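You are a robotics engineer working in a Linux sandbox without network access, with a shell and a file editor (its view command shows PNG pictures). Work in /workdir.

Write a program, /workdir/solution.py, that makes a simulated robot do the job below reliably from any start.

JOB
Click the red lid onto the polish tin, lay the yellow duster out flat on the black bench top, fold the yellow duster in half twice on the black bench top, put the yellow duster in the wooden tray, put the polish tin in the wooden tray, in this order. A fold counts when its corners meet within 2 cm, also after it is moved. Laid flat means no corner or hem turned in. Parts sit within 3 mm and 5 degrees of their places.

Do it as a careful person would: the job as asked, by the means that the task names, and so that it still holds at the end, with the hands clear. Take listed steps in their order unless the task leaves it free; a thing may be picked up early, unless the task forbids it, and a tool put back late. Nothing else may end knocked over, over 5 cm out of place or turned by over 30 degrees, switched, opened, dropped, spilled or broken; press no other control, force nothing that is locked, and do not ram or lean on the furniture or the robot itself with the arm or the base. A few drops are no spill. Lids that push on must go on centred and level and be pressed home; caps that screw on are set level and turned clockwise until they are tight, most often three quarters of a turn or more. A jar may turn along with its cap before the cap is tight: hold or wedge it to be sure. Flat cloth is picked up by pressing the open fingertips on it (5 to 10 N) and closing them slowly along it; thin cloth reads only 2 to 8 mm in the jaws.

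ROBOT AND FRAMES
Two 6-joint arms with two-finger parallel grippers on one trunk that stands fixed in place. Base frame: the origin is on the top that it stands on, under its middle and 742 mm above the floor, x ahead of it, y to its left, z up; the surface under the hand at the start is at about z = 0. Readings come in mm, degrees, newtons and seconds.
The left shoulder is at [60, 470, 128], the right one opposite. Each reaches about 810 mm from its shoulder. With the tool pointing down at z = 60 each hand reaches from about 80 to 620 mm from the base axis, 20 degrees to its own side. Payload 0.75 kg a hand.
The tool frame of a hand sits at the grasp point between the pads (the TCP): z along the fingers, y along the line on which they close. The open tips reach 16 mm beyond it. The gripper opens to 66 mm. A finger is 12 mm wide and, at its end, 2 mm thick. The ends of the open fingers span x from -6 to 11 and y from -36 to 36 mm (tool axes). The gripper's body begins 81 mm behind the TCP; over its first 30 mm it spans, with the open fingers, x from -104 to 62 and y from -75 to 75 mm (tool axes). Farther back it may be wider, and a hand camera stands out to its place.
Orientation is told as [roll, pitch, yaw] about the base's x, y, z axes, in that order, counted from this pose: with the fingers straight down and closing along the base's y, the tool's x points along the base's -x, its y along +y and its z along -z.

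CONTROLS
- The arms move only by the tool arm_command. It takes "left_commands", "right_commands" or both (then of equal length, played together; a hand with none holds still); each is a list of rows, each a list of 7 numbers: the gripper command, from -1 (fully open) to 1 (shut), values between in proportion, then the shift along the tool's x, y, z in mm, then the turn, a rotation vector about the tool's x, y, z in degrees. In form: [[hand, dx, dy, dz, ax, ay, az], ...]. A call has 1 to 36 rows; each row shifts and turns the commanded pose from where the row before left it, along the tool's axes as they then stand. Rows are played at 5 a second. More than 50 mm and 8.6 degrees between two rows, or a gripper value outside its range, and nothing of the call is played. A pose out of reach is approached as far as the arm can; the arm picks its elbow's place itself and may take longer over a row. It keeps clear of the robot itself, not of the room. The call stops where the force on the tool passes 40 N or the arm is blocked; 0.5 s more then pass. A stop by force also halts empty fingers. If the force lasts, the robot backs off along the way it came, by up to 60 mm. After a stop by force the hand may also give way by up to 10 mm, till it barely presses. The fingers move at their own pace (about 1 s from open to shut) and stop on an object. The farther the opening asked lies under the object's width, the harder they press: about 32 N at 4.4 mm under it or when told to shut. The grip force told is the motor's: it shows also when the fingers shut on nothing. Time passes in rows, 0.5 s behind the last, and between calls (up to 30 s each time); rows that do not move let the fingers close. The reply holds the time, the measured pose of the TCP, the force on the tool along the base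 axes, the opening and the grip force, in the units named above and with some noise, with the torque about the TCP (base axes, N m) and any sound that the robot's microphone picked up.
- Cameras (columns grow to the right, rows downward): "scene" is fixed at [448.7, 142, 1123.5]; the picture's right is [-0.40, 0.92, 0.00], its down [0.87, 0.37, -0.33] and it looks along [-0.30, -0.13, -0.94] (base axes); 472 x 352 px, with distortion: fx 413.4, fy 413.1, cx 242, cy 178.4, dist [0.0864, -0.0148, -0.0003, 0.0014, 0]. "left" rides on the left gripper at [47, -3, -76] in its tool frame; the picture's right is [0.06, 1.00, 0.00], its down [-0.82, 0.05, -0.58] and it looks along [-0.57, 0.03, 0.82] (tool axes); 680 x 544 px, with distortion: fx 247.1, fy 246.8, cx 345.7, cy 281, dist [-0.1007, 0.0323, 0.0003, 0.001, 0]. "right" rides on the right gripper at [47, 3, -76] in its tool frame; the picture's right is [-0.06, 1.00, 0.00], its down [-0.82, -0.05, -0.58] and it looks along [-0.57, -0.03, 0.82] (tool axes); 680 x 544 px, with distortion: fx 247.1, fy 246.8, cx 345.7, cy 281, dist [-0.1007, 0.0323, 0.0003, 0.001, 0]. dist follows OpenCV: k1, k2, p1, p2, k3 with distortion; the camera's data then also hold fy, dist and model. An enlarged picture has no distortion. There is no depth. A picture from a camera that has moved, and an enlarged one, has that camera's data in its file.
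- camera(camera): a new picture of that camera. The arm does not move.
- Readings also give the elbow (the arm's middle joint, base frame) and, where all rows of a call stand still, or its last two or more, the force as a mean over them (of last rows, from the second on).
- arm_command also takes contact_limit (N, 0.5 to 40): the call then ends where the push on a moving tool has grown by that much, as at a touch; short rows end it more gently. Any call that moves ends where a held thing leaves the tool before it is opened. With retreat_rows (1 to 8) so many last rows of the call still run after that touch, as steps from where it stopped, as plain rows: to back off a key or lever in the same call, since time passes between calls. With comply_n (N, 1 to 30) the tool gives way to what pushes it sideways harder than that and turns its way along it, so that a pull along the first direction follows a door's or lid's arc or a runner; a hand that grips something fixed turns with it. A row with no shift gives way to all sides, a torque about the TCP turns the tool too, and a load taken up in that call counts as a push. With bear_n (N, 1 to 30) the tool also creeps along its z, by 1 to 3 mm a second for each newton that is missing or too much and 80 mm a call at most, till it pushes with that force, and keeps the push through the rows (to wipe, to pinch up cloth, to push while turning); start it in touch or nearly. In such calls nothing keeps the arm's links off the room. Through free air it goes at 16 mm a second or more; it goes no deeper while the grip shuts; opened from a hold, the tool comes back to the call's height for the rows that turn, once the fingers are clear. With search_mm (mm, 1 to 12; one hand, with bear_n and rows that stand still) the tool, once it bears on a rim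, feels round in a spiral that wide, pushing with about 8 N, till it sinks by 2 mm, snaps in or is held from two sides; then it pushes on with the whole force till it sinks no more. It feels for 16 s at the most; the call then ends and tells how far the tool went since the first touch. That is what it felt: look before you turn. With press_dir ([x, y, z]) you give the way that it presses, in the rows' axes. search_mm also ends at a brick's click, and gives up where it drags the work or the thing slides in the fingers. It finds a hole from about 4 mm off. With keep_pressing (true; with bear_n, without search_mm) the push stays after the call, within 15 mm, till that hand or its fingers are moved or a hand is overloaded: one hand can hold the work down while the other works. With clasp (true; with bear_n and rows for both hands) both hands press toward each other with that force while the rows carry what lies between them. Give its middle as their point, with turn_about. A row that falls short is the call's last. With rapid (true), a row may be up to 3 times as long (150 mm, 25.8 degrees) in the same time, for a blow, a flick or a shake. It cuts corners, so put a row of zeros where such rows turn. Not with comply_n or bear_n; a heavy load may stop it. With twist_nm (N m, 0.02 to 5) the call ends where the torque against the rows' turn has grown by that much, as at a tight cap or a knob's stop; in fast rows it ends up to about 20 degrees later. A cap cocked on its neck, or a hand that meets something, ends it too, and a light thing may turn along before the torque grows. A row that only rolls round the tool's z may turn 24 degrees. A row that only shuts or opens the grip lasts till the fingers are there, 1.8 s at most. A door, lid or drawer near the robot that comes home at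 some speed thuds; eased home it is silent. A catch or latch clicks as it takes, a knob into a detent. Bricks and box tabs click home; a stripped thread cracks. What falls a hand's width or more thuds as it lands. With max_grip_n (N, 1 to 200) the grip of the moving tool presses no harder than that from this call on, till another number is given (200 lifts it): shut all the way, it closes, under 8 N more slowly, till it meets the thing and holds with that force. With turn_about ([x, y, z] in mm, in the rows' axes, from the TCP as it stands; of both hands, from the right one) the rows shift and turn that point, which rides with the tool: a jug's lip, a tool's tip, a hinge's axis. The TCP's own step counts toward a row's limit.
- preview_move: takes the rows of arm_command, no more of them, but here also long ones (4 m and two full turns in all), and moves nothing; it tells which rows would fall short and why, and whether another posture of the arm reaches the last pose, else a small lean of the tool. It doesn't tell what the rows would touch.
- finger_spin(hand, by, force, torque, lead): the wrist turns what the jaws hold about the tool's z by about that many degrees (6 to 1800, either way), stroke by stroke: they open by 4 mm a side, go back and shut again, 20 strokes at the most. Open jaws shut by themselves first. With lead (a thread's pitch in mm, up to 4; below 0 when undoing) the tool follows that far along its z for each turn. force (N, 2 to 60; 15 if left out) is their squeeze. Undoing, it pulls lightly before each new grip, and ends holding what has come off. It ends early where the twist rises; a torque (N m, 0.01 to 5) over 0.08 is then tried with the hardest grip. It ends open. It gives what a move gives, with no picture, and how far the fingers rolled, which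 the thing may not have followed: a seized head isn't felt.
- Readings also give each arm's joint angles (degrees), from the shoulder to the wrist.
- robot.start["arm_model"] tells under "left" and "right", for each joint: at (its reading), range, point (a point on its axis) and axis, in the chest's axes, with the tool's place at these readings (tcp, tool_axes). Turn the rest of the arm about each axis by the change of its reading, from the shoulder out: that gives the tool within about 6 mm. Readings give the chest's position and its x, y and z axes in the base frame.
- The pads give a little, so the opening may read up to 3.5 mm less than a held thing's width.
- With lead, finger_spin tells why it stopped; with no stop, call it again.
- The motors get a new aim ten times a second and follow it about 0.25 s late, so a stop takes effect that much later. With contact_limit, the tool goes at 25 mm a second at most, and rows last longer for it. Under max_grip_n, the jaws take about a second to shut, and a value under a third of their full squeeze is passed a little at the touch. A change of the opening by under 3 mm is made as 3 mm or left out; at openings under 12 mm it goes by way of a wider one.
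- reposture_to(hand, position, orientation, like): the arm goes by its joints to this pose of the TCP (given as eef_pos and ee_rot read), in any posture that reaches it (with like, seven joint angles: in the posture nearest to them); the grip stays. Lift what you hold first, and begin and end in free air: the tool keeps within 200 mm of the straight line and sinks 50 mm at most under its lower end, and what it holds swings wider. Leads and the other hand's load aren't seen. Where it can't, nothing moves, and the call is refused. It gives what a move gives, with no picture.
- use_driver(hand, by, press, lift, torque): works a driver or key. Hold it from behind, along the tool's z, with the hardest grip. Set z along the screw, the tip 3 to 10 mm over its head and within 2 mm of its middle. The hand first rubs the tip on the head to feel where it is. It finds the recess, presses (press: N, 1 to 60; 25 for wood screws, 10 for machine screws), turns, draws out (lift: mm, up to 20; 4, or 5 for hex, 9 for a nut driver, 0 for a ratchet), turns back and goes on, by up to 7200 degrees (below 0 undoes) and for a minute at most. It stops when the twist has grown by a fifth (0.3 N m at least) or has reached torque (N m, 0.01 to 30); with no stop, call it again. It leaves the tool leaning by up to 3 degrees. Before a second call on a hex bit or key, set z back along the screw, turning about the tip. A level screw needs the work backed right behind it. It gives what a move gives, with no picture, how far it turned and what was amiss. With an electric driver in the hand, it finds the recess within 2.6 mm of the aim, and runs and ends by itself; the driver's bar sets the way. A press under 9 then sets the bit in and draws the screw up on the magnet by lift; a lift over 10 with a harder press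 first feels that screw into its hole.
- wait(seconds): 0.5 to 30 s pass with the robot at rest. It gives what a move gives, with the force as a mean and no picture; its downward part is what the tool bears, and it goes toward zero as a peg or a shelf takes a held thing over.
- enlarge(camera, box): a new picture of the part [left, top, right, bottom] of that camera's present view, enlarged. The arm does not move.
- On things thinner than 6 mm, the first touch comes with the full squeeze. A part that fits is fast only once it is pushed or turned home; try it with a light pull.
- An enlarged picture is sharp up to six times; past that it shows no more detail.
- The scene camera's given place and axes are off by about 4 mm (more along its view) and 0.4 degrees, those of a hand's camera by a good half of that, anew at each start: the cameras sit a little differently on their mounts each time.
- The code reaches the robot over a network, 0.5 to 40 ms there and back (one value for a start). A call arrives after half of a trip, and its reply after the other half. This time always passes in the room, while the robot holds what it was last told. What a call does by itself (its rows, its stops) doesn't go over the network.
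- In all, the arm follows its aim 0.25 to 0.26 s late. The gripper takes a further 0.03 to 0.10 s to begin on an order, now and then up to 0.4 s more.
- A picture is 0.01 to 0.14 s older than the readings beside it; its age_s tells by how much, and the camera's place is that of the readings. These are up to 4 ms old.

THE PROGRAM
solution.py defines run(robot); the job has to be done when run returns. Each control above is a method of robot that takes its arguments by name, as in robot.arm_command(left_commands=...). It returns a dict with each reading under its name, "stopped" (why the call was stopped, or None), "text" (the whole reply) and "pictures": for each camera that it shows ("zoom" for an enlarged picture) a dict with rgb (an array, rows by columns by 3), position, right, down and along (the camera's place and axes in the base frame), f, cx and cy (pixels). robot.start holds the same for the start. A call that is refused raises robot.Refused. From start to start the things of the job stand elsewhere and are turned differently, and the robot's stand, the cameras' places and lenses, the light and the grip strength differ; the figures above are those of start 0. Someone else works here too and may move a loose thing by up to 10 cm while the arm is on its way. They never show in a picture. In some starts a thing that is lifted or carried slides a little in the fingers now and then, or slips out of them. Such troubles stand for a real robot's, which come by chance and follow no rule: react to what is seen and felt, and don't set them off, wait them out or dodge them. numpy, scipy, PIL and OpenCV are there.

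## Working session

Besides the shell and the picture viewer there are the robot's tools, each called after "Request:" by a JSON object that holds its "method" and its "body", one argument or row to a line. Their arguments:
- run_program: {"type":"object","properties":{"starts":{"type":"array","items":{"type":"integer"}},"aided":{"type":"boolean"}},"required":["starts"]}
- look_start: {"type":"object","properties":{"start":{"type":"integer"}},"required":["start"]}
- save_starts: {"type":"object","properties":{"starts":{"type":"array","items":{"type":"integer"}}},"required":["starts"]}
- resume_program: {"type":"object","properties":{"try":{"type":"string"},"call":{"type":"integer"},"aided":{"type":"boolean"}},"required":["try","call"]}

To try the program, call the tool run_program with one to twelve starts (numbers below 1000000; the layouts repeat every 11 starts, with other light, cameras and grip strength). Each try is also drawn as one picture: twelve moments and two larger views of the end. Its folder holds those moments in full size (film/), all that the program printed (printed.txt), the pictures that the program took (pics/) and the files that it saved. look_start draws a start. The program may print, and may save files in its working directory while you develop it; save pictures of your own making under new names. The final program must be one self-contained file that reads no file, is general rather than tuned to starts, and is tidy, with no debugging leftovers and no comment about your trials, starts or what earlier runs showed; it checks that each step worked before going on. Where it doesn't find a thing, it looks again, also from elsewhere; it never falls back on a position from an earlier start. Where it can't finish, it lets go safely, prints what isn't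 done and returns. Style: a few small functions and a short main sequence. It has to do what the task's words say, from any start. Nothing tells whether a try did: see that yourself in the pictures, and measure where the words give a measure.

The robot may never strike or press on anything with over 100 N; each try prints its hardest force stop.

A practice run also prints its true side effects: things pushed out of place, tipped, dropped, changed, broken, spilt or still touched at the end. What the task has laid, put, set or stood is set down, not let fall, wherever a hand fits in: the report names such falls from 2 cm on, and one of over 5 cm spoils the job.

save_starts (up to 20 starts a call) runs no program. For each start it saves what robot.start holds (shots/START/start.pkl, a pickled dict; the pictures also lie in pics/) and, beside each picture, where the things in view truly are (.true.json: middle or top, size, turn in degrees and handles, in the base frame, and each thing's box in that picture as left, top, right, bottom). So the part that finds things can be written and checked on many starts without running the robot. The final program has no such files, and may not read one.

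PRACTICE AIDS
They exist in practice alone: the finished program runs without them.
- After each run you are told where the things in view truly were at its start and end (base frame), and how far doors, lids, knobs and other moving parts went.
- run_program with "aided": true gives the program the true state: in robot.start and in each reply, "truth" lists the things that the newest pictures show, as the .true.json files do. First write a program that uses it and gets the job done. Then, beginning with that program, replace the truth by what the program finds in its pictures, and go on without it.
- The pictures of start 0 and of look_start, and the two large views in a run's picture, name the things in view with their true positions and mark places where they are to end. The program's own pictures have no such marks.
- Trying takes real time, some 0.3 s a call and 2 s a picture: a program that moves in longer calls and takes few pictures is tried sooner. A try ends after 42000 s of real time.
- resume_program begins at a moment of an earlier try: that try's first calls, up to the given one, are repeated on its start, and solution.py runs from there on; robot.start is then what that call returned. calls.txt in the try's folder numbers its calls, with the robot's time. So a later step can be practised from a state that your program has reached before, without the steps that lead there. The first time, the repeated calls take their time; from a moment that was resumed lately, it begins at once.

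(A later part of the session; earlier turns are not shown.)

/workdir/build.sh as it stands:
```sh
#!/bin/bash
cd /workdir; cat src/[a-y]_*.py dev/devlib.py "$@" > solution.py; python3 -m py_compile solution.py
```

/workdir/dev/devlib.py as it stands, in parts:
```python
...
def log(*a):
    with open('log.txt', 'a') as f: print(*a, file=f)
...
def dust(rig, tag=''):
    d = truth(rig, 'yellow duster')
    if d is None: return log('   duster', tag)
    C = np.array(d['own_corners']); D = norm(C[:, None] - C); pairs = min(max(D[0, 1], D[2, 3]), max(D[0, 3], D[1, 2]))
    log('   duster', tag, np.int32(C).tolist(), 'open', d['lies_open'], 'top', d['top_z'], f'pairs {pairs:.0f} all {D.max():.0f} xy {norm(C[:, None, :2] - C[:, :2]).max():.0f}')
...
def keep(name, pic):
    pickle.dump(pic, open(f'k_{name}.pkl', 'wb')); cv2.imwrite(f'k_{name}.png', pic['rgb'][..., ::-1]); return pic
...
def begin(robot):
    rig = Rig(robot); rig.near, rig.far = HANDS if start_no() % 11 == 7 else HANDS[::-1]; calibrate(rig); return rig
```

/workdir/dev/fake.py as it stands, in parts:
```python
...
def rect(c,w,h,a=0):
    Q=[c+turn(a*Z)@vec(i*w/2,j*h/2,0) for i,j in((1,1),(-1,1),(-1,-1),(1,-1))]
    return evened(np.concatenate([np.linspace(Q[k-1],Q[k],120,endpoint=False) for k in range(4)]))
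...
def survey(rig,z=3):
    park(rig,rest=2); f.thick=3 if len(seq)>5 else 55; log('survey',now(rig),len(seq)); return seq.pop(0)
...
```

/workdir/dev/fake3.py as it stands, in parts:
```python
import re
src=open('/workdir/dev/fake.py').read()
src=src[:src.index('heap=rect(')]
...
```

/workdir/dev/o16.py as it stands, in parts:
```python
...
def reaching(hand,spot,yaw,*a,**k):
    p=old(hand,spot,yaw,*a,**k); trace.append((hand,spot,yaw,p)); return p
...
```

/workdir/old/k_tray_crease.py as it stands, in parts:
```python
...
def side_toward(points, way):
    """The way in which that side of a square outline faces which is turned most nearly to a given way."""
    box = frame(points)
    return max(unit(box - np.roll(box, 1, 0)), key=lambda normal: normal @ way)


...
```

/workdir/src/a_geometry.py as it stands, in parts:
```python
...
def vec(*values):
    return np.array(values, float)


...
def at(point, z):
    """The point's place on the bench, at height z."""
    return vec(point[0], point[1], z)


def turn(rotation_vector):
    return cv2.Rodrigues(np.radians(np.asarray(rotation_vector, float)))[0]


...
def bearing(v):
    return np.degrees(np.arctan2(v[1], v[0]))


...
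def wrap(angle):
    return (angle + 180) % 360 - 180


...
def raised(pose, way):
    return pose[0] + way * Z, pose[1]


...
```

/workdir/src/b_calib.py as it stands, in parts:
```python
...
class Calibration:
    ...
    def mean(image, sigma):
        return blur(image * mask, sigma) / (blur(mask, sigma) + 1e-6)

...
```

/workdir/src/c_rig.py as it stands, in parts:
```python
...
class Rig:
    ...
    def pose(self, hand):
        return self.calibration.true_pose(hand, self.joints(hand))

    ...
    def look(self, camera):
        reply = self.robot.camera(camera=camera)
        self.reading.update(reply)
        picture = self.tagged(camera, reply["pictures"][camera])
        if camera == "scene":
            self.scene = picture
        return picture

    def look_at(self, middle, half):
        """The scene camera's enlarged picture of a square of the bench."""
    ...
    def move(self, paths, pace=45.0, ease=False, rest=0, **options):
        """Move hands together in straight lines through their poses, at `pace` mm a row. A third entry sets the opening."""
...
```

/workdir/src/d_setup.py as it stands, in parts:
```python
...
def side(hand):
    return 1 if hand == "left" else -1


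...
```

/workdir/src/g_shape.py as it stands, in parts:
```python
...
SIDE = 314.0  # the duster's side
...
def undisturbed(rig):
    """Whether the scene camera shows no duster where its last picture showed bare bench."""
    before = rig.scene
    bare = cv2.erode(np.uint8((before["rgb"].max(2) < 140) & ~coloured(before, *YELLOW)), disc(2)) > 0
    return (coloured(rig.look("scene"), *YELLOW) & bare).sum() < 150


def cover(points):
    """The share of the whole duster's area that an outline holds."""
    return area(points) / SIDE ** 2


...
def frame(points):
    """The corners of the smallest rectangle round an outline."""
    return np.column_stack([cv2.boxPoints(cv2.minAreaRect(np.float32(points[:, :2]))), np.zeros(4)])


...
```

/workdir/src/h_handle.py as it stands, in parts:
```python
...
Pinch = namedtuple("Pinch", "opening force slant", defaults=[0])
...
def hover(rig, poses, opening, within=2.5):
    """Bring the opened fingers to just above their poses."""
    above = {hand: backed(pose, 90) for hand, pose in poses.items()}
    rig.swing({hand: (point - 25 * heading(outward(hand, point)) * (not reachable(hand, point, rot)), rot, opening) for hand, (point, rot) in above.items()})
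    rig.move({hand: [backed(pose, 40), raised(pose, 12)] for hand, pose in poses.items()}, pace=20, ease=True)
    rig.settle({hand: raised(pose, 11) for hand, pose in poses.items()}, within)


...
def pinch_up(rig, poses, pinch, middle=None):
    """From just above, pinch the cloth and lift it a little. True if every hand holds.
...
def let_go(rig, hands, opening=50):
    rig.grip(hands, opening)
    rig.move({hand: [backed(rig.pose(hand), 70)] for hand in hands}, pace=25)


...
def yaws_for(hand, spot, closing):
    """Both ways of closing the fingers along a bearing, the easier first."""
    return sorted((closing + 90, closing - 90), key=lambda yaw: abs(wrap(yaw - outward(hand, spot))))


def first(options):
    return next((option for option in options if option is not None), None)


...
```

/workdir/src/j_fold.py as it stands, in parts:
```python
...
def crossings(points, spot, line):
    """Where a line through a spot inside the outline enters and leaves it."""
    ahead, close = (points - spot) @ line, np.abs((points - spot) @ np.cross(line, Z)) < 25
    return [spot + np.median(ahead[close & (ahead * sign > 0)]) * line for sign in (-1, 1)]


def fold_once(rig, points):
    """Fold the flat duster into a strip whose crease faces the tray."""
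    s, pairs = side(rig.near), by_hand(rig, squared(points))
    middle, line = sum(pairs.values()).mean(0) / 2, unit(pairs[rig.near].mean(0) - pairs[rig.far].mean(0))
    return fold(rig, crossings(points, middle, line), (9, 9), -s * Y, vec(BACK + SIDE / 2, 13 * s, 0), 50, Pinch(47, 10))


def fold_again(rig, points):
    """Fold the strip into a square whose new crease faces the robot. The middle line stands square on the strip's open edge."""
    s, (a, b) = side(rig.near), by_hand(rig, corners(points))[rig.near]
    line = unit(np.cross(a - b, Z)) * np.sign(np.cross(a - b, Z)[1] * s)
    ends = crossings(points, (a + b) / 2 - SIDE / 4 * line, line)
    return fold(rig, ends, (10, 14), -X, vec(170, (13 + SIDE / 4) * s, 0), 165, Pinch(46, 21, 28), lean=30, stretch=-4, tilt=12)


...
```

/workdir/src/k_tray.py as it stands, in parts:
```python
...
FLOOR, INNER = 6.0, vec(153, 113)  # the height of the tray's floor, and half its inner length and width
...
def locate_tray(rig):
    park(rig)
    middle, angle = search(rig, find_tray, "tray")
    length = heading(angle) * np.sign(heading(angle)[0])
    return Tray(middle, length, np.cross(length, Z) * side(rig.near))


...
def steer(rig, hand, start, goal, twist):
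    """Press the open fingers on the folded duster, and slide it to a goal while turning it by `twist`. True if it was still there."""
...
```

```bash
cd /workdir; cat src/c_rig.py src/d_setup.py src/e_find.py; cat old/k_tray_crease.py
```

```text
# ---------------------------------------------------------------- the robot

def row(a, b, opening):
    """The row of an arm command that leads from pose a to pose b."""
    return [round(float(v), 4) for v in (1 - 2 * opening / WIDEST, *a[1].T @ (b[0] - a[0]), *turn_between(a[1], b[1]))]


class Rig:
    """The two arms and three cameras, moved and read in true coordinates."""

    PLAY = vec(0.33, 0.46, 0.42, 0.15, 0.12, 0.25)  # how far friction keeps each joint behind its command

    def __init__(self, robot):
        self.robot, self.reading, self.calibration = robot, dict(robot.start), Calibration()
        self.command, self.heard = {hand: self.joints(hand) for hand in HANDS}, ""
        self.opening = {hand: WIDEST if self.width(hand) > 60 else 0.0 for hand in HANDS}
        self.scene = self.tagged("scene", robot.start["pictures"].get("scene") or robot.camera(camera="scene")["pictures"]["scene"])

    def read_pose(self, hand):
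        rot = Rotation.from_euler("xyz", self.reading[hand + "_ee_rot"], degrees=True).as_matrix() @ FINGERS_DOWN
        return vec(*self.reading[hand + "_eef_pos"]), rot

    def joints(self, hand):
        roll = self.reading[hand + "_joint angles"][4] * (-1 if hand == "left" else 1)
        return inverse(hand, *self.read_pose(hand), roll)

    def pose(self, hand):
        return self.calibration.true_pose(hand, self.joints(hand))

    def width(self, hand):
        return self.reading[hand + "_gripper_width"]

    def tagged(self, camera, picture):
        point, rot = (np.zeros(3), np.eye(3)) if camera == "scene" else self.read_pose(camera)
        mount = rot.T @ (picture["position"] - point), rot.T @ camera_axes(picture)
        joints = None if camera == "scene" else self.joints(camera)
        return self.calibration.correct({**picture, "camera": camera, "mount": mount, "joints": joints})

    def look(self, camera):
        reply = self.robot.camera(camera=camera)
        self.reading.update(reply)
        picture = self.tagged(camera, reply["pictures"][camera])
        if camera == "scene":
            self.scene = picture
        return picture

    def look_at(self, middle, half):
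        """The scene camera's enlarged picture of a square of the bench."""
        scene = self.calibration.correct(self.scene)
        pixels = project(scene, [middle + half * heading(angle) for angle in range(0, 360, 45)])
        size = vec(*scene["rgb"].shape[1::-1])
        low = np.clip(pixels.min(0), 0, size - 24)
        box = [int(v) for v in (*low, *np.clip(pixels.max(0), low + 24, size))]
        return self.tagged("scene", self.robot.enlarge(camera="scene", box=box)["pictures"]["zoom"])

    def play(self, tracks, rest=0, **options):
        """Send each hand along its track of (joint angles, opening), one entry a row. True if nothing stopped it."""
        rows, ends = {}, {}
        for hand, track in tracks.items():
            before, rows[hand] = self.joints(hand), []
            lag, pose = self.command[hand] - before, forward(hand, self.command[hand])
            for q, opening in track:
                lag, before = np.clip(lag + 5 * wrap(q - before), -self.PLAY, self.PLAY), q
                last, pose = pose, forward(hand, q + lag)
                rows[hand].append(row(last, pose, opening))
            rows[hand] += [row(pose, pose, track[-1][1])] * rest
            ends[hand], self.opening[hand] = before + lag, track[-1][1]
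        finished = self.send(rows, **options)
        for hand in tracks:
            lag = np.clip(wrap(ends[hand] - self.joints(hand)), -self.PLAY, self.PLAY)
            self.command[hand] = self.joints(hand) + lag * finished
        return finished

    def send(self, rows, **options):
        steps = np.concatenate(list(rows.values()))
        if norm(steps[:, 1:4]).max() > 49.5 or norm(steps[:, 4:]).max() > 8.5:
            options["rapid"] = True
        for first in range(0, len(next(iter(rows.values()))), 36):
            self.reading.update(self.robot.arm_command(**{hand + "_commands": r[first:first + 36] for hand, r in rows.items()}, **options))
            self.heard += " ".join(line for line in self.reading["text"].splitlines() if line.startswith("heard"))
            if self.reading["stopped"]:
                return False
        return True

    def move(self, paths, pace=45.0, ease=False, rest=0, **options):
        """Move hands together in straight lines through their poses, at `pace` mm a row. A third entry sets the opening."""
        now = {hand: (*self.pose(hand), self.opening[hand]) for hand in paths}
        tracks = {hand: [(self.joints(hand), None)] for hand in paths}
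        for goals in zip(*paths.values()):
            goals = {hand: (*goal, now[hand][2])[:3] for hand, goal in zip(paths, goals)}
            twist = {hand: turn_between(now[hand][1], goals[hand][1]) for hand in paths}
            length = max(max(norm(goals[hand][0] - now[hand][0]) / pace, norm(twist[hand]) / max(pace / 4, 6)) for hand in paths)
            shares = np.linspace(0, 1, int(np.ceil(length * (1.3 if ease else 1) + 1e-6)) + 1)[1:]
            for share in shares - np.sin(2 * np.pi * shares) / 10 if ease else shares:
                for hand, (point, rot, _) in now.items():
                    pose = point + share * (goals[hand][0] - point), rot @ turn(share * twist[hand])
                    tracks[hand].append((self.calibration.joints_for(hand, *pose, tracks[hand][-1][0][3]), goals[hand][2]))
            now = goals
        return self.play({hand: track[1:] for hand, track in tracks.items()}, rest, **options)

    def swing(self, goals, pace=70.0, rest=0):
        """Move hands together to their poses by turning each joint evenly, for long ways through free air."""
        starts = {hand: self.joints(hand) for hand in goals}
        ends = {hand: self.calibration.joints_for(hand, *goal[:2]) for hand, goal in goals.items()}
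        length = 1.0
        for hand in goals:
            poses = [forward(hand, q) for q in np.linspace(starts[hand], ends[hand], 9)]
            for (a, rot_a), (b, rot_b) in zip(poses, poses[1:]):
                length = max(length, 8 * norm(b - a) / pace, 32 * norm(turn_between(rot_a, rot_b)) / pace)
        shares = np.linspace(0, 1, int(np.ceil(length)) + 2)[1:]
        shares -= np.sin(2 * np.pi * shares) / 16
        return self.play({hand: [(starts[hand] + share * (ends[hand] - starts[hand]), (*goal, self.opening[hand])[2]) for share in shares]
                          for hand, goal in goals.items()}, rest)

    def settle(self, goals, within=2.0, tries=3):
        """Correct the hands' poses till they are within so many mm of their goals. True if they are."""
        for left in range(tries, -1, -1):
            off = {hand: [goal] for hand, goal in goals.items() if norm(self.pose(hand)[0] - goal[0]) > within}
            if not off or not left:
                return not off
            self.move(off)

    def nudge(self, paths, **options):
        """Move hands by the steps between their poses, one a row: for hands that press on something and lag their command."""
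        rows = {}
        for hand, path in paths.items():
            read = [forward(hand, self.calibration.joints_for(hand, *pose[:2], self.joints(hand)[3])) for pose in path]
            openings = [(*pose, self.opening[hand])[2] for pose in path[1:]]
            rows[hand], self.opening[hand] = [row(*step) for step in zip(read, read[1:], openings)], openings[-1]
        self.send(rows, **options)
        self.command.update({hand: self.joints(hand) for hand in paths})

    def grip(self, hands, opening, rows=1, **options):
        """Set the fingers' opening and stand still for so many rows."""
        self.opening.update({hand: opening for hand in hands})
        self.send({hand: [[1 - 2 * opening / WIDEST] + [0] * 6] * rows for hand in hands}, **options)

    def lift(self, hands, way=24):
        """Take hands that have been pressing straight up."""
        self.nudge({hand: [raised(self.pose(hand), z) for z in np.linspace(0, way, 4)] for hand in hands})


# ---------------------------------------------------------------- getting ready

def side(hand):
    return 1 if hand == "left" else -1


def parked(hand):
    return vec(280, 490 * side(hand), 220), aim(0), WIDEST


def rise(rig, height=130.0):
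    """Bring hands that are low straight up."""
    low = {hand: [(at(point, height), rot)] for hand in HANDS for point, rot in [rig.pose(hand)] if point[2] < height - 30}
    for hand, [(point, rot)] in low.items():
        if not reachable(hand, point, rot):
            low[hand] = [(point - 50 * heading(outward(hand, point)), rot)]
    if low:
        rig.move(low)


def park(rig, rest=0):
    rise(rig)
    away = {hand: parked(hand) for hand in HANDS if norm(rig.pose(hand)[0] - parked(hand)[0]) > 20 or rig.opening[hand] < WIDEST}
    if away:
        rig.swing(away, rest=rest)


def tour(rig):
    """Pictures of the free part of the bench, from many postures and with all cameras."""
    s = side(rig.near)
    stops = {rig.near: [(300, 320, 230, 0, 0, 0), (260, 220, 150, -70, 0, 0), (290, 80, 150, -60, 0, 0), (260, 60, 280, 0, 25, 0),
                        (210, 130, 160, 0, 45, 0), (230, 170, 170, 30, 35, 70), (240, 200, 150, 70, 0, 0), (280, 260, 200, 20, -20, 20)],
             rig.far: [(270, -60, 250, 0, 10, 0), (260, 0, 150, -60, 0, 0), (250, 20, 170, -20, 35, -50), (250, 130, 150, 0, 40, 0),
                       (250, 60, 280, 20, 35, 0), (250, 20, 150, 60, 10, 0), (290, -20, 190, 30, 30, 50)]}
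    pictures = [rig.look_at(vec(x, y * s, 0), 130) for x, y in ((250, 30), (250, 250), (120, 150))]
    for hand in stops:
        for x, y, z, yaw, tilt, toward in stops[hand]:
            point = vec(x, y * s, z)
            rig.swing({hand: (point, aim(outward(hand, point) - s * yaw, tilt, outward(hand, point) - s * toward))}, rest=2)
            pictures.append(rig.look(hand))
        rig.swing({hand: parked(hand)})
    return pictures


def calibrate(rig):
    pictures = []
    for _ in range(2):
        pictures += tour(rig)
        rig.calibration, shared = fit_calibration(pictures, vec(220, 130 * side(rig.near)))
        if min(shared.values()) > 100:
            return
    raise Trouble("the cameras do not agree on where the bench is")


def get_ready(rig):
    """The duster is worked on beside the tray: the hand on that side is the near one, the hand on the tray's side the far one."""
    park(rig, rest=2)
    tray, _ = search(rig, find_tray, "tray")
    rig.near, rig.far = HANDS if tray[1] < 0 else HANDS[::-1]
    park(rig)
    calibrate(rig)


# ---------------------------------------------------------------- finding things

def coloured(picture, hues, saturations, darkest):
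    """Mask of a colour, ending where the colour has faded by half."""
    hue, saturation, value = cv2.split(cv2.cvtColor(blur(picture["rgb"], 0.8) / 255, cv2.COLOR_RGB2HSV))
    mask = (hues[0] < wrap(hue)) & (wrap(hue) < hues[1]) & (saturations[0] < saturation) & (saturation <= saturations[1]) & (value > darkest)
    strength = saturation * value * mask
    inner = cv2.erode(np.uint8(mask), disc(2)) > 0
    return inner | (strength > 0.5 * cv2.dilate(strength, disc(2)))


RED, WAX, YELLOW, WOOD = ((-18, 10), (0.3, 1), 0.1), ((20, 56), (0.33, 1), 0.16), ((26, 60), (0.56, 1), 0.16), ((22, 52), (0.2, 0.62), 0.42)
Round = namedtuple("Round", "name colour radius low top")  # the coloured part, a disc from height `low` to `top`
LID, TIN = Round("red lid", RED, 28.3, 1, 12.5), Round("polish tin", WAX, 23.3, 34, 35)
CLOSED_TIN = Round("closed tin", RED, 28.3, 27, 38.5)
LOOSE_LID = Round("lid on the tin", RED, 28.3, 33, 44)
HELD_LID_RADIUS = 27.9
TRAY = vec(320, 240)


def fit_round(picture, pixels, thing):
    """Middle and radius of the upright disc with this outline, and the share of the outline that fits it."""
    upper, lower = (on_level(picture, pixels, z)[:, :2] for z in (thing.top, thing.low))
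    grain = norm(at(upper.mean(0), thing.top) - picture["position"]) / picture["f"]

    def misfit(circle):
        share = np.clip(((circle[:2] - upper) * (lower - upper)).sum(1) / (norm(lower - upper) ** 2 + 1e-9), 0, 1)
        return norm(upper + share[:, None] * (lower - upper) - circle[:2]) - circle[2] + grain / 2

    fit = least_squares(misfit, [*upper.mean(0), thing.radius], loss="cauchy", f_scale=grain)
    return at(fit.x, thing.top), fit.x[2], np.mean(np.abs(fit.fun) < 0.5 + grain)


def find_round(picture, thing, slack=0.18, least=0.7):
    """The middle of the thing's top and its radius, if the picture shows it whole."""
    found = []
    for patch in patches(cv2.morphologyEx(np.uint8(coloured(picture, *thing.colour)), cv2.MORPH_OPEN, disc(1)), 50):
        pixels = outline(patch)
        spread = np.ptp(on_level(picture, pixels, thing.top), axis=0)[:2] / (2 * thing.radius)
        if 0.6 < spread.min() and spread.max() < 1.6:
            middle, radius, share = fit_round(picture, pixels, thing)
            around = project(picture, [middle + 2 * thing.radius * heading(angle) for angle in range(0, 360, 15)])
            bright = cv2.remap(picture["rgb"].max(2), np.float32(around)[None], None, cv2.INTER_NEAREST)
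            distinct = thing.colour is RED or np.median(bright) < 140
            if abs(radius / thing.radius - 1) < slack and share > least and distinct and -230 < middle[0] < 560:
                found.append((share, middle, radius))
    return max(found, key=lambda entry: entry[0])[1:] if found else None


def find_tray(picture):
    """The middle of the tray and the bearing of its length."""
    grid = Map((200, 0), 600, 4)
    light = coloured(picture, *WOOD) + 0.7 * coloured(picture, *YELLOW)
    wood, dark = grid.draw(picture, np.float32(light.clip(0, 1)), np.float32(picture["rgb"].max(2) < 110), z=20)
    offsets = np.abs(np.stack([Map((0, 0), 242, 4).places @ turn(angle * Z) for angle in range(0, 180, 2)])[..., :2]) - TRAY / 2
    best = 0.55, None
    for angle, beyond in zip(range(0, 180, 2), offsets.max(-1)):
        inside, around = np.float32(beyond < 0), np.float32((beyond > 6) & (beyond < 30))
        score = cv2.filter2D(wood, -1, inside / inside.sum()) * np.sqrt(np.abs(cv2.filter2D(dark, -1, around / around.sum())))
        if score.max() > best[0]:
            best = score.max(), (grid.place(np.unravel_index(score.argmax(), score.shape)[::-1]) + vec(2, 2, 0), angle)
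    return best[1]


def yellow(picture):
    """Mask of the duster's colour, without the duller and redder shade of wood."""
    mask = coloured(picture, *YELLOW)
    hue, saturation, _ = cv2.split(cv2.cvtColor(blur(picture["rgb"], 0.8) / 255, cv2.COLOR_RGB2HSV))
    return mask & (hue * saturation > 0.67 * np.percentile(np.append((hue * saturation)[mask], 0), 70))


def find_duster(picture, z=3.0):
    """The outline of the duster, as points on the level z."""
    for patch in patches(cv2.morphologyEx(np.uint8(yellow(picture)), cv2.MORPH_OPEN, disc(1)), 100)[:3]:
        points = on_level(picture, outline(patch), z)
        if 3500 < area(points) < 130000 and -260 < points[:, 0].mean() < 580:
            return points
    return None


def area(points):
    return cv2.contourArea(np.float32(points[:, :2]))


def depth(points, spot):
    """How far a spot lies inside an outline."""
    return cv2.pointPolygonTest(np.float32(points[:, :2]), (float(spot[0]), float(spot[1])), True)


def search(rig, finder, what):
    """What the finder makes of the first picture that shows it: from the scene camera, then from the hands, moved about."""
    for x, y, yaw in ((None,) * 3, (250, 170, 0), (130, 560, 0), (330, 330, 90), (120, 200, -90)):
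        if x is not None:
            rise(rig)
            points = {hand: vec(x, y * side(hand), 260) for hand in HANDS}
            rig.swing({hand: (point, aim(outward(hand, point) + yaw * side(hand))) for hand, point in points.items()}, rest=3)
        for camera in ("scene", *HANDS):
            found = finder(rig.look(camera))
            if found is not None:
                return found
    raise Trouble(f"the {what} is nowhere to be seen")


# ---------------------------------------------------------------- the tray

FLOOR, INNER = 6.0, vec(153, 113)  # the height of the tray's floor, and half its inner length and width
Tray = namedtuple("Tray", "middle length across")  # `length` points ahead, `across` away from where the duster is folded
# The way of the hand that holds the duster's crease: how far short of its end, and how high.
COURSE = (95, 70), (60, 62), (20, FLOOR + 28), (0, FLOOR + 11)


def locate_tray(rig):
    park(rig)
    middle, angle = search(rig, find_tray, "tray")
    length = heading(angle) * np.sign(heading(angle)[0])
    return Tray(middle, length, np.cross(length, Z) * side(rig.near))


def room_in(tray, points):
    """How far the outermost of the points lies inside the tray's walls."""
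    return (INNER - np.abs((points - tray.middle) @ np.column_stack([tray.length, tray.across]))).min()


def side_toward(points, way):
    """The way in which that side of a square outline faces which is turned most nearly to a given way."""
    box = frame(points)
    return max(unit(box - np.roll(box, 1, 0)), key=lambda normal: normal @ way)


def steer(rig, hand, start, goal, twist):
    """Press the open fingers on the folded duster, and slide it to a goal while turning it by `twist`. How far it was turned."""
    yaw, count = outward(hand, goal) - twist / 2, int(max(abs(twist) / 7, norm(goal - start) / 12)) + 2
    path = [tipped(start + share * (goal - start) + 4 * Z, aim(yaw + share * twist)) for share in np.r_[0, 0, 0, 0, np.linspace(0, 1, count)]]
    if not (reachable(hand, *path[0]) and reachable(hand, *path[-1])):
        raise Trouble("the folded duster is out of reach")
    hover(rig, {hand: raised(path[0], 8)}, WIDEST, 6)
    still = undisturbed(rig)
    if still:
        rig.move({hand: [path[0]]}, pace=8)
        rig.nudge({hand: path}, bear_n=5)
    rig.lift([hand], 60)
    return twist * still


def tow(rig, points, out, slot, bite):
    """Hold all four layers down with one fingertip, gather the middle of the crease against it and draw the duster over the rim."""
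    hand, pinch = rig.far, Pinch(bite + 16, 9)
    held = crossings(points, frame(points).mean(0), out)[1] - bite * out
    end = slot + (SIDE / 4 + 14 - bite) * out
    stops = [held + pinch.opening / 2 * out + 3 * Z, held + 15 * out + 45 * Z, at(held + 45 * out, COURSE[0][1])]
    stops += [at(end - short * out, z) for short, z in COURSE]
    stops += [stops[-1] + 14 * out + z * Z for z in (3, 70)]
    poses = first(poses for yaw in yaws_for(hand, (held + end) / 2, bearing(out))
                  for poses in [[reaching(hand, place, yaw, (yaw, yaw + 180), range(0, 48, 2), None, 6 * np.cross(Z, out) * (place is stops[0]))
                                 for place in stops]] if all(poses))
    if poses is None:
        raise Trouble("the tray is out of reach")
    hover(rig, {hand: raised(poses[0], 6)}, pinch.opening, 1.5)
    if undisturbed(rig) and pinch_up(rig, {hand: poses[0]}, pinch, frame(points).mean(0)) and rig.move({hand: poses[1:-2]}, pace=16):
        rig.move({hand: [(*pose, 38) for pose in poses[-2:]]}, pace=8)
    else:
        let_go(rig, [hand])


def slide_into_tray(rig, points):
    """Turn the folded duster's last crease to the tray and draw it into the tray's front end. True if it lies there, still folded."""
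    crease = -X
    for attempt in range(8):
        tray = locate_tray(rig)
        if room_in(tray, points) > -2:
            return True
        slot = tray.middle + 40 * tray.length
        berth = slot - 236 * tray.across
        berth += (np.clip(berth[0], 155, 290) - berth[0]) * tray.length
        middle, crease = frame(points).mean(0), side_toward(points, crease)
        twist = wrap(bearing(slot - berth) - bearing(crease))
        if room_in(tray, middle) > 0:
            steer(rig, rig.far, at(middle, FLOOR), at(slot, FLOOR), 0)
        elif abs(twist) > 8 or norm(berth - middle) > 20:
            crease = turn(steer(rig, min(HANDS, key=lambda hand: max(norm(at(place, 0) - SHOULDER[hand]) for place in (middle, berth))), middle, berth, twist) * Z) @ crease
        else:
            tow(rig, points, unit(slot - middle), slot, 30 + attempt)
        points = survey(rig, 10)
        if not is_packet(points):
            break
    return False


def pack_tin(rig):
    """Stand the tin in the free end of the tray; the near hand first passes it to where the far one can reach it."""
    for _ in range(8):
        tray, tin, points = locate_tray(rig), find_tin(rig), survey(rig, 10)
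        if room_in(tray, tin) > 22:
            return
        if norm((tin - SHOULDER[rig.far])[:2]) < 565:
            places = [tray.middle + along * tray.length + across * tray.across for along in (-108, 108) for across in (-45, 0, 45)]
            move_tin(rig, rig.far, tin, at(min(places, key=lambda place: depth(points, place)), FLOOR), 44)
        else:
            move_tin(rig, rig.near, tin, vec(260, 25 * side(rig.near), 0), 12)
    raise Trouble("the tin is not in the tray")
```

```bash
cd /workdir; cat dev/e26.py; cat dev/devlib.py; cat dev/full.py; cat dev/fake.py; sed -n 100,241p src/a_geometry.py
```

```text
CAP = 1e9
def is_packet(points): return is_folded(points, SIDE / 2 + 25, SIDE / 2 + 20) or is_folded(points, SIDE / 2 + 7, SIDE / 2 + 2) or is_folded(points, SIDE / 2, SIDE / 2)
@hooked('move', Rig)
def _(old, rig, paths, pace=45.0, **k):
    if pace == 16 and len(paths) == 1:
        (h, path), = paths.items(); keep(f'{N[0]:02d}up', rig.look_at(at(rig.pose(h)[0], 0), 150)); dust(rig, 'up')
        old(rig, {h: path[:2]}, pace, **k); keep(f'{N[0]:02d}high', rig.look_at(at(rig.pose(h)[0], 0), 150)); keep(f'{N[0]:02d}highn', rig.look(rig.near)); dust(rig, 'high')
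        out = old(rig, {h: path[2:]}, pace, **k); keep(f'{N[0]:02d}towed', rig.look_at(at(rig.pose(h)[0], 0), 170)); show(rig, 'towed', paths); dust(rig, 'towed'); return out
    return old(rig, paths, pace, **k)
def run(robot):
    rig = begin(robot)
    points = survey(rig); fold_once(rig, points); points = survey(rig, 6); fold_again(rig, points); points = survey(rig, 6)
    if cover(points) < 0.33: log(slide_into_tray(rig, points))


import pickle, time, os, json, glob
np.set_printoptions(precision=1, suppress=True, linewidth=200)
T0 = time.time(); N = [0]
def log(*a):
    with open('log.txt', 'a') as f: print(*a, file=f)
def start_no(): return int(os.getcwd().split('start')[-1].split('_')[0])
def run_no(): return int(os.getcwd().split('/')[-1][:3]) if 'runs' in os.getcwd() else 0
def now(rig): return f"t={rig.reading['time_s']:.0f}"
def truth(rig, name):
    return ([x for x in rig.reading.get('truth', []) if x['name'] == name and ('centre' in x or 'bench' in name)] + [None])[0]
def true_corners(rig):
    d = truth(rig, 'yellow duster'); return None if d is None else np.array(d['own_corners'])
def dust(rig, tag=''):
    d = truth(rig, 'yellow duster')
    if d is None: return log('   duster', tag)
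    C = np.array(d['own_corners']); D = norm(C[:, None] - C); pairs = min(max(D[0, 1], D[2, 3]), max(D[0, 3], D[1, 2]))
    log('   duster', tag, np.int32(C).tolist(), 'open', d['lies_open'], 'top', d['top_z'], f'pairs {pairs:.0f} all {D.max():.0f} xy {norm(C[:, None, :2] - C[:, :2]).max():.0f}')
def show(rig, tag, hands=HANDS):
    for h in hands:
        p, R = rig.pose(h)
        log(f"   {tag} {now(rig)} {h} tip={fingertips((p, R))} z={np.round(R[:,2],2).tolist()} F={rig.reading[h+'_ft_force']} w={rig.width(h)} q={rig.joints(h)} {rig.reading['stopped'] or ''}")
def keep(name, pic):
    pickle.dump(pic, open(f'k_{name}.pkl', 'wb')); cv2.imwrite(f'k_{name}.png', pic['rgb'][..., ::-1]); return pic
def hooked(name, owner=None):
    def wrapper(f):
        if owner: old = getattr(owner, name); setattr(owner, name, lambda *a, **k: f(old, *a, **k))
        else: old = globals()[name]; globals()[name] = lambda *a, **k: f(old, *a, **k)
    return wrapper
def told(name):
    @hooked(name)
    def _(old, rig, *a, **k):
        log(f'> {name} {now(rig)}', *[x if not isinstance(x, np.ndarray) or x.size < 4 else '.' for x in a if not isinstance(x, dict)]); out = old(rig, *a, **k)
        if isinstance(out, (bool, np.bool_)): log(f'< {name} {out}')
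        return out
@hooked('look_at', Rig)
def _(old, rig, *a): rig.last = old(rig, *a); return rig.last
@hooked('send', Rig)
def _(old, rig, rows, **k):
    ok = old(rig, rows, **k)
    if not ok: log('   STOP', now(rig), rig.reading['stopped'], {h: (fingertips(rig.pose(h)), rig.reading[h + '_ft_force']) for h in rows})
    return ok
@hooked('survey')
def _(old, rig, *a):
    points = old(rig, *a); N[0] += 1; keep(f'{N[0]:02d}lie', rig.last); q = corners(points)
    if 'truth' in rig.reading: rig.look('scene')
    dust(rig, f"LIE {N[0]} {now(rig)} cover={cover(points):.3f} sides={sides(q)} frame={sides(frame(points))[:2]}")
    pickle.dump((points, truth(rig, 'yellow duster'), rig.calibration.values), open(f't_{N[0]:02d}lie.pkl', 'wb')); return points
@hooked('pinch_up')
def _(old, rig, poses, pinch, *a):
    out = old(rig, poses, pinch, *a)
    log(f'   pinch {now(rig)} {tuple(pinch)} {out}', *[f"{h} at {fingertips(p)[:2]} closing {bearing(p[1][:, 1]):.0f} lean {np.degrees(np.arccos(-p[1][2, 2])):.0f} w={rig.width(h)}" for h, p in poses.items()]); return out
@hooked('calibrate')
def _(old, rig):
    f = [x for x in sorted(glob.glob(f'/workdir/runs/*_start{start_no()}/cal.pkl')) if int(x.split('/')[3][:3]) >= 7]
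    if f: rig.calibration = Calibration(pickle.load(open(f[-1], 'rb'))[1])
    else: old(rig); pickle.dump((None, rig.calibration.values), open('cal.pkl', 'wb'))
def begin(robot):
    rig = Rig(robot); rig.near, rig.far = HANDS if start_no() % 11 == 7 else HANDS[::-1]; calibrate(rig); return rig
CAP = 880
for name in 'put_lid_on press_lid move_tin fetch draw_out fold_once fold_again steer tow slide_into_tray tug bring_over'.split(): told(name)
@hooked('survey')
def _(old, rig, *a):
    if not a and rig.reading['time_s'] > CAP: raise Trouble('time is up')
    return old(rig, *a)
@hooked('plan_sheet')
def _(old, rig, points, edge, drape, *a):
    out = old(rig, points, edge, drape, *a)
    if out: log(f"> sheet {'-x' if drape.drag == 70 else '+x' if drape.drag < 50 else '*x'} twist {drape.twist:.0f} length {edge.length:.0f} worth {edge.worth:.2f}")
    return out
@hooked('undisturbed')
def _(old, rig):
    out = old(rig)
    if not out: log('   DISTURBED', now(rig))
    return out
@hooked('locate_tray')
def _(old, rig):
    t = old(rig); log('   tray', t.middle, round(bearing(t.length)), (truth(rig, 'wooden tray') or {}).get('centre')); return t
@hooked('find_tin')
def _(old, rig):
    t = old(rig); log('   tin', now(rig), t, (truth(rig, 'polish tin lid') or {}).get('centre')); return t
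@hooked('follow')
def _(old, rig, paths, pace, rest=0):
    old(rig, paths, pace, rest)
    if rest and norm(np.subtract(*[p[-1][0] for p in paths.values()])) < 400: keep(f'{N[0]:02d}hang', rig.look(rig.near)); dust(rig, f'hang w={[rig.width(h) for h in HANDS]}')
"""dry run: an ideal arm without physics, to catch coding errors and poses out of reach"""
import pickle, sys, os, runpy, numpy as np, json, glob
os.makedirs('/tmp/dry_start%s'%sys.argv[1],exist_ok=True); os.chdir('/tmp/dry_start%s'%sys.argv[1]); open('log.txt','w')
S=runpy.run_path('/workdir/solution.py'); G=S['run'].__globals__; globals().update({k:v for k,v in G.items() if not k.startswith('__')})
class Fake:
    class Refused(Exception): pass
    def __init__(s,n):
        s.start=pickle.load(open(f'/workdir/shots/{n}/start.pkl','rb')); s.T=json.load(open(f'/workdir/shots/{n}/pics/000_scene.true.json'))['things']
        s.r=dict(s.start); s.r.update(text='heard: snap',stopped=None); s.P={h:(vec(*s.r[h+'_eef_pos']),Rotation.from_euler('xyz',s.r[h+'_ee_rot'],degrees=True).as_matrix()@FINGERS_DOWN) for h in HANDS}; s.q={h:inverse(h,*s.P[h]) for h in HANDS}; s.n=0; s.thick=55
    def arm_command(s,rapid=False,**k):
        s.n+=1; json.dumps(k)
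        for h in HANDS:
            rows=k.get(h+'_commands')
            if not rows: continue
            assert len(rows)<=36; p,R=s.P[h]; assert not (rapid and 'bear_n' in k)
            for r in rows:
                assert norm(vec(*r[1:4]))<=(150 if rapid else 50) and norm(vec(*r[4:]))<=(25.8 if rapid else 8.6),r
                p=p+R@r[1:4]; R=R@turn(r[4:]); q=inverse(h,p,R,s.q[h][3])
                if np.any(q<vec(-174,-104,16,-174,-104,-174)) or np.any(q>vec(172,70,170,172,125,172)) or np.abs(q-s.q[h]).max()>35: print('call',s.n,'t',round(s.r['time_s'],1),h,'LIMIT',p,q,s.q[h])
                if not has_room(p,R): print('t',round(s.r['time_s'],1),h,'TRUNK',p)
                s.q[h]=q
            s.P[h]=p,R; n=len(rows); m=-1 if h=='left' else 1
            s.r.update({h+'_eef_pos':p.tolist(),h+'_ee_rot':Rotation.from_matrix(R@FINGERS_DOWN).as_euler('xyz',degrees=True).tolist(),h+'_joint angles':[m*q[0],q[1],0,q[2],m*q[3],q[4],m*q[5]],h+'_gripper_width':max(s.thick,33*(1-rows[-1][0]))})
        s.r['time_s']+=n*0.2+0.5; return dict(s.r)
    def camera(s,camera): return dict(s.r)
    def wait(s,seconds): s.r['time_s']+=seconds; return dict(s.r)
    def enlarge(s,camera,box): return {'pictures':{'zoom':s.start['pictures'][camera]}}
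f=Fake(int(sys.argv[1])); where={t['name']:vec(*t.get('centre',t.get('top',[0,0,0]))) for t in f.T}; s=1 if int(sys.argv[1])%11==7 else -1
G['calibrate']=lambda rig:None; Rig.PLAY=np.zeros(6)
G['undisturbed']=lambda *a:True
G['find_round']=lambda pic,thing,*a,**k:(at(where.get('polish tin lid' if thing.name=='red lid' else 'polish tin',vec(300,300*s,0)),thing.top),thing.radius)
G['lid_in_hand']=lambda rig,hand,pic,held:held
old_down=G['set_down']
def set_down(rig,hand,spot,h): old_down(rig,hand,spot,h); where['polish tin']=spot
G['set_down']=set_down
old_pack=G['pack_tin']
def rect(c,w,h,a=0):
    Q=[c+turn(a*Z)@vec(i*w/2,j*h/2,0) for i,j in((1,1),(-1,1),(-1,-1),(1,-1))]
    return evened(np.concatenate([np.linspace(Q[k-1],Q[k],120,endpoint=False) for k in range(4)]))
heap=rect(at(where['yellow duster'],0),110,200); tray=G['locate_tray'](type('R',(Rig,),{'near':'left' if s>0 else 'right'})(Fake(int(sys.argv[1]))))
seq=[heap,heap,rect(vec(240,170*s,0),90,280,10),rect(vec(240,170*s,0),230,290,20),rect(vec(235,170*s,0),310,310,3),rect(vec(233,92*s,0),312,155,2),rect(vec(246,92*s,0),157,157,-2)]
slot=tray.middle+38*np.sign(150.5-tray.middle[0])*tray.length; berth=slot+130*tray.length-266*tray.across
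seq+=[rect(berth,157,157,bearing(slanted(tray,25))+45)]+[rect(slot,157,157,bearing(tray.length))]*5
print('tray',tray.middle,round(bearing(tray.length)),'berth',berth)
def survey(rig,z=3):
    park(rig,rest=2); f.thick=3 if len(seq)>5 else 55; log('survey',now(rig),len(seq)); return seq.pop(0)
G['survey']=survey
S['run'](f); print('time',round(f.r['time_s']),'calls',f.n,'left',len(seq))
    fore = np.degrees(np.arctan2(reach - upper * np.sin(lean), wrist[2] - upper * np.cos(lean)))
    shoulder = np.degrees(lean - np.arctan2(UPPER_ARM[0], UPPER_ARM[2]))
    w = (turn(bearing(wrist) * Z) @ turn((fore - 90) * Y)).T @ rot @ FLANGE.T
    a, c = np.degrees(np.arctan2(w[1, 0], -w[2, 0])), np.degrees(np.arctan2(w[0, 1], w[0, 2]))
    b = np.degrees(np.arccos(np.clip(w[0, 0], -1, 1)))
    if abs(wrap(a - roll)) > 90:
        a, b, c = wrap(a + 180), -b, wrap(c + 180)
    return vec(bearing(wrist), shoulder, fore - shoulder, a, b, c)


def reachable(hand, point, rot):
    q = inverse(hand, point, rot)
    return bool(np.all(q > JOINT_LOW) and np.all(q < JOINT_HIGH))


def fingertips(pose):
    return pose[0] + TIP * pose[1][:, 2]


def tipped(tip, rot):
    return tip - TIP * rot[:, 2], rot


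def touching(spot, rot):
    """The pose in which the lowest part of the fingertips is at a spot."""
    lean = at(rot[:, 2], 0)
    return tipped(spot + 18 * lean + 12 * norm(lean) * Z, rot)


def backed(pose, way):
    return pose[0] - way * pose[1][:, 2], pose[1]


def raised(pose, way):
    return pose[0] + way * Z, pose[1]


def has_room(point, rot, fence=None):
    """Whether the gripper's body is clear of the leaning trunk, and in front of a plane (point, normal) if one is given."""
    body = point + BODY @ rot.T
    clear = norm(body[:, :2] + np.outer(0.24 * (body[:, 2] - 50), X[:2])).min() > 42
    return clear and (fence is None or ((body - fence[0]) @ fence[1]).min() > 5)


def reaching(hand, spot, yaw, towards=(), leans=range(0, 80, 4), fence=None, tilt=np.zeros(3)):
    """The pose that touches a spot, leaned toward one of the bearings no more than the arm needs; None if there is none."""
    for lean in leans:
        for toward in (towards or [outward(hand, spot)])[:None if lean else 1]:
            pose = touching(spot, turn(tilt) @ aim(yaw, lean, toward))
            if has_room(*pose, fence) and reachable(hand, *pose):
                return pose
    return None


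# ---------------------------------------------------------------- pictures

def lens(picture):
    matrix = np.array([[picture["f"], 0, picture["cx"]], [0, picture.get("fy", picture["f"]), picture["cy"]], [0, 0, 1]])
    return matrix, np.asarray(picture.get("dist", np.zeros(5)), float)


def camera_axes(picture):
    return np.column_stack([picture["right"], picture["down"], picture["along"]])


def placed(picture, position, axes):
    return {**picture, "position": position, "right": axes[:, 0], "down": axes[:, 1], "along": axes[:, 2]}


def project(picture, points):
    """Pixels of points; those beside or behind the camera fall far outside the picture."""
    local = (np.reshape(points, (-1, 3)) - picture["position"]) @ camera_axes(picture)
    matrix, (k1, k2, p1, p2, k3) = lens(picture)
    ahead = local[:, 2] > 0.4 * norm(local)
    x, y = (local[:, :2] / np.where(ahead, local[:, 2], 1)[:, None]).T
    r2 = x * x + y * y
    k = 1 + r2 * (k1 + r2 * (k2 + r2 * k3))
    bent = np.column_stack([x * k + 2 * p1 * x * y + p2 * (r2 + 2 * x * x), y * k + p1 * (r2 + 2 * y * y) + 2 * p2 * x * y])
    return np.where(ahead[:, None], bent * matrix.diagonal()[:2] + matrix[:2, 2], -1e4)


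def rays(picture, pixels):
    pixels = np.reshape(pixels, (-1, 1, 2)).astype(float)
    flat = cv2.undistortPointsIter(pixels, *lens(picture), None, None, (3, 40, 1e-6))[:, 0]
    return unit(np.column_stack([flat, np.ones(len(flat))]) @ camera_axes(picture).T)


def on_level(picture, pixels, z=0.0):
    """Where the pixels' rays meet the level plane at height z."""
    ways = rays(picture, pixels)
    return picture["position"] + ways * ((z - picture["position"][2]) / np.minimum(ways[:, 2:], -1e-3))


class Map:
    """A square grid on the bench, into which pictures are drawn as seen from straight above."""

    def __init__(self, middle, half, step):
        self.origin, self.step = np.asarray(middle[:2]) - half, step
        self.size = int(2 * half / step)
        self.places = self.place(np.stack(np.meshgrid(range(self.size), range(self.size)), -1))

    def place(self, cells, z=0.0):
        flat = self.origin + np.asarray(cells, float) * self.step
        return np.concatenate([flat, np.full_like(flat[..., :1], z)], -1)

    def cell(self, points):
        return (np.asarray(points)[..., :2] - self.origin) / self.step

    def draw(self, picture, *layers, z=0.0):
        pixels = project(picture, self.places + z * Z).reshape(self.size, self.size, 2).astype(np.float32)
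        return [cv2.remap(layer, pixels, None, cv2.INTER_LINEAR) for layer in layers]


def blur(image, sigma):
    return cv2.GaussianBlur(np.asarray(image, np.float32), (0, 0), sigma)


def disc(radius):
    return cv2.getStructuringElement(cv2.MORPH_ELLIPSE, (2 * int(radius) + 1,) * 2)


def patches(mask, least=1):
    """The connected parts of a mask with at least so many pixels, the largest first."""
    count, labels, stats, _ = cv2.connectedComponentsWithStats(mask.astype(np.uint8))
    return [labels == i for i in sorted(range(1, count), key=lambda i: -stats[i, 4]) if stats[i, 4] >= least]


def outline(mask):
    contours = cv2.findContours(mask.astype(np.uint8), cv2.RETR_EXTERNAL, cv2.CHAIN_APPROX_NONE)[0]
    return max(contours, key=len)[:, 0].astype(float)


def past_fingers(picture):
    """Mask of the pixels that the open fingers leave free; all of them for the scene camera."""
    height, width = picture["rgb"].shape[:2]
    if picture["camera"] == "scene":
        return np.ones((height, width), np.uint8)
    rim = [(-1.8, -1.6), (1.8, -1.6), (1.8, -0.12), (1.1, -0.1), (0.3, -0.31), (0.24, -0.08), (0.55, 0.82), (0.68, 1.3),
           (-0.68, 1.3), (-0.57, 0.82), (-0.24, -0.08), (-0.29, -0.31), (-1.15, -0.14), (-1.8, -0.15)]
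    matrix = lens(picture)[0]
    return cv2.fillPoly(np.zeros((height, width), np.uint8), [np.int32(rim * matrix.diagonal()[:2] + matrix[:2, 2])], 1)
```

```bash
cd /workdir; cp src/k_tray.py old/k_tray_open.py; cp old/k_tray_crease.py src/k_tray.py
cat > dev/e27.py <<'EOF'
CAP = 1e9
def carry(rig, points, out, end, way, bite, bow, drag=15):
    hand, pinch, length = rig.far, Pinch(bite + 16, 9), SIDE / 2 - bite
    held = crossings(points, frame(points).mean(0), out)[1] - bite * out
    twist, touch, run = wrap(bearing(way) - bearing(out)), end - (SIDE / 2 + drag) * way, length + drag
    stops = [(held + pinch.opening / 2 * out + 3 * Z, 0, 6), (held + 45 * Z, 0, 0), (held - 25 * out + 110 * Z, 0, 0), (held - 50 * out + (length + 50) * Z, 0, 0)]
    stops += [(touch + ahead * way + z * Z, twist, share * bow) for ahead, z, share in
              ((0, length + 50, 1), (0, length + 15, 1), (20, length - 10, 1), (20 + 0.35 * length, 0.8 * length, 1), (0.78 * run, 0.45 * length, 0.6), (run - 10, 28, 0.2), (run, 11, 0),
               (run + 14, 14, 0), (run + 14, 80, 0))]
    poses = first(poses for lean in range(0, 48, 3) for yaw in yaws_for(hand, (held + end) / 2, bearing(out) + twist / 2)
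                  for poses in [[reaching(hand, place, yaw - twist / 2 + t, (toward - twist / 2 + t,), (lean,), None, tilt * np.cross(Z, turn(t * Z) @ out)) for place, t, tilt in stops] for toward in (yaw, yaw + 180)] if all(poses))
    log('carry lean', np.degrees(np.arccos(-poses[1][1][2, 2])), 'bite', bite, 'bow', bow, 'out', out, 'end', end)
    def pic(tag):
        keep(f'{N[0]:02d}{tag}', rig.look_at(at(rig.pose(hand)[0], 0), 170)); dust(rig, tag)
    hover(rig, {hand: raised(poses[0], 6)}, pinch.opening, 1.5)
    if undisturbed(rig) and pinch_up(rig, {hand: poses[0]}, pinch, frame(points).mean(0)):
        pic('up'); rig.move({hand: poses[1:6]}, pace=22, rest=3); pic('hang'); keep(f'{N[0]:02d}hangn', rig.look(rig.near))
        rig.move({hand: poses[6:-2]}, pace=18); pic('down')
        rig.move({hand: [(*pose, 38) for pose in poses[-2:]]}, pace=8)
    else:
        let_go(rig, [hand])
def run(robot):
    rig = begin(robot); s = side(rig.near)
    points = survey(rig); fold_once(rig, points); points = survey(rig, 6); fold_again(rig, points); points = survey(rig, 6)
    if cover(points) > 0.36: return
    for bite, bow in ((30, 0), (30, -35)):
        carry(rig, points, side_toward(points, -X), vec(160, 55 * s, 0), -X, bite, bow); points = survey(rig, 6)
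    tray = locate_tray(rig)
    carry(rig, points, side_toward(points, -X), at(tray.middle + (153 - 40 - 157) * tray.length, FLOOR), -tray.length, 22, -18); points = survey(rig, 10)
    tray = locate_tray(rig); diag = tray.length - tray.across
    start = at(frame(points).mean(0) - 25 * diag, FLOOR)
    gap = INNER - np.array([((points - tray.middle) @ w).max() for w in (tray.length, -tray.across)]); log('gap', gap)
    steer(rig, rig.far, start, start + (gap[0] + 18) * tray.length - (gap[1] + 18) * tray.across, 0); survey(rig, 10); locate_tray(rig)
EOF
./build.sh dev/full.py dev/e27.py
cat > dev/fake4.py <<'EOF'
src=open('/workdir/dev/fake.py').read()
a=src.index('seq=[heap'); b=src.index('def survey')
src=src[:a]+'''seq=[rect(vec(235,170*s,0),310,310,3),rect(vec(233,92*s,0),312,155,2),rect(vec(246,92*s,0),157,157,-2),rect(vec(238,55*s,0),157,157,2),rect(vec(238,55*s,0),157,157,-2)]+[rect(tray.middle+35*tray.length,157,157,bearing(tray.length))]*6
'''+src[b:]
exec(src)
EOF
python3 dev/fake4.py 1; cat /tmp/dry_start1/log.txt
```

```text
t 20.1 left TRUNK [ 87.  -43.2  28.4]
time 150 calls 76 left 4
   tray [146. 222.   0.] 6 None
survey t=3 11
> fold_once t=3 .
   pinch t=16 (47, 10, 0) True left at [227.4 -24.2] closing 3 lean 0 w=3 right at [ 242.6 -315.8] closing -177 lean 0 w=3
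   duster hang w=[3, 3]
< fold_once True
survey t=29 10
> fold_again t=29 .
   pinch t=43 (46, 21, 28) True left at [231.2 -33.5] closing 2 lean 30 w=3 right at [ 235.1 -146.5] closing -178 lean 30 w=3
   duster hang w=[3, 3]
< fold_again True
survey t=57 9
carry lean 21.0 bite 30 bow 0 out [-1.  0.  0.] end [160. -55.   0.]
   pinch t=69 (46, 9, 0) True left at [176.1 -96. ] closing -2 lean 22 w=3
   duster up
   duster hang
   duster down
survey t=84 8
carry lean 36.00000000000002 bite 30 bow -35 out [-1. -0.  0.] end [160. -55.   0.]
   pinch t=97 (46, 9, 0) True left at [168.4 -68. ] closing 2 lean 36 w=3
   duster up
   duster hang
   duster down
survey t=111 7
   tray [146. 222.   0.] 6 None
carry lean 8.999999999999984 bite 22 bow -18 out [-1.  0.  0.] end [102.2 217.4   6. ]
   pinch t=124 (38, 9, 0) True left at [164.3 -55.2] closing -2 lean 11 w=3
   duster up
   duster hang
   duster down
survey t=138 6
   tray [146. 222.   0.] 6 None
gap [39.5 34.5]
> steer t=138 left [153.3 247.9   6. ] [216.  201.7   6. ] 0
survey t=150 5
   tray [146. 222.   0.] 6 None
```

```bash
cd /workdir; python3 - <<'EOF'
s=open('dev/e27.py').read()
s=s.replace("def carry(rig, points, out, end, way, bite, bow, drag=15):\n    hand, pinch, length = rig.far,","def carry(rig, hand, points, out, end, way, bite, bow, drag=15):\n    pinch, length =")
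s=s.replace("carry(rig, points, side_toward(points, -X), vec","carry(rig, rig.near, points, side_toward(points, -X), vec").replace("carry(rig, points, side_toward(points, -X), at(","carry(rig, rig.far, points, side_toward(points, -X), at(")
s=s.replace("keep(f'{N[0]:02d}hangn', rig.look(rig.near))","keep(f'{N[0]:02d}hangn', rig.look(rig.near if hand == rig.far else rig.far))").replace("vec(160, 55 * s, 0)","vec(170, 75 * s, 0)")
open('dev/e27.py','w').write(s)
EOF
./build.sh dev/full.py dev/e27.py; python3 dev/fake4.py 1; grep -A1 carry /tmp/dry_start1/log.txt
```

```text
t 20.1 left TRUNK [ 87.  -43.2  28.4]
time 147 calls 76 left 4
carry lean 0.0 bite 30 bow 0 out [-1.  0.  0.] end [170. -75.   0.]
   pinch t=69 (46, 9, 0) True right at [176.4 -89.6] closing 178 lean 6 w=3
--
carry lean 8.999999999999984 bite 30 bow -35 out [-1. -0.  0.] end [170. -75.   0.]
   pinch t=95 (46, 9, 0) True right at [168.3 -54.6] closing -178 lean 11 w=3
--
carry lean 8.999999999999984 bite 22 bow -18 out [-1.  0.  0.] end [102.2 217.4   6. ]
   pinch t=122 (38, 9, 0) True left at [164.3 -55.2] closing -2 lean 11 w=3
```

Request:
{"method": "resume_program", "body": {
  "try": "043_start100",
  "call": 208,
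  "aided": true
}}

```text
start 100: the program ran to its end; ended at 456 s after 136 calls; force stops 0; side effects: none; picture: runs/048_start100/film.png
truly, at the start (base frame, mm): polish tin middle [333.0, -314.0, 18.0], turned 115.0 degrees; polish tin lid middle [255.0, -461.0, 7.0], turned 87.0 degrees; yellow duster middle [-141.0, -60.0, 23.0], its own corners [[-80.0, -84.0, 1.0], [-99.0, 50.0, 2.0], [-107.0, -101.0, 10.0], [-190.0, -172.0, 1.0]], 22% lying open; black bench top top [90.0, 0.0, 0.0], turned 90.0 degrees; wooden tray top [145.0, 232.0, 6.0], turned 97.0 degrees; wooden tray middle [145.0, 232.0, 14.0], turned 97.0 degrees
truly, at the end (base frame, mm): polish tin middle [281.0, -534.0, 18.0], turned 85.0 degrees; polish tin lid middle [281.0, -534.0, 33.0], turned 85.0 degrees; yellow duster middle [227.0, 201.0, 12.0], its own corners [[309.0, 150.0, 8.0], [295.0, 135.0, 10.0], [301.0, 136.0, 11.0], [308.0, 151.0, 7.0]], 24% lying open; black bench top top [90.0, 0.0, 0.0], turned 90.0 degrees; wooden tray top [145.0, 232.0, 6.0], turned 97.0 degrees; wooden tray middle [145.0, 232.0, 14.0], turned 97.0 degrees
```

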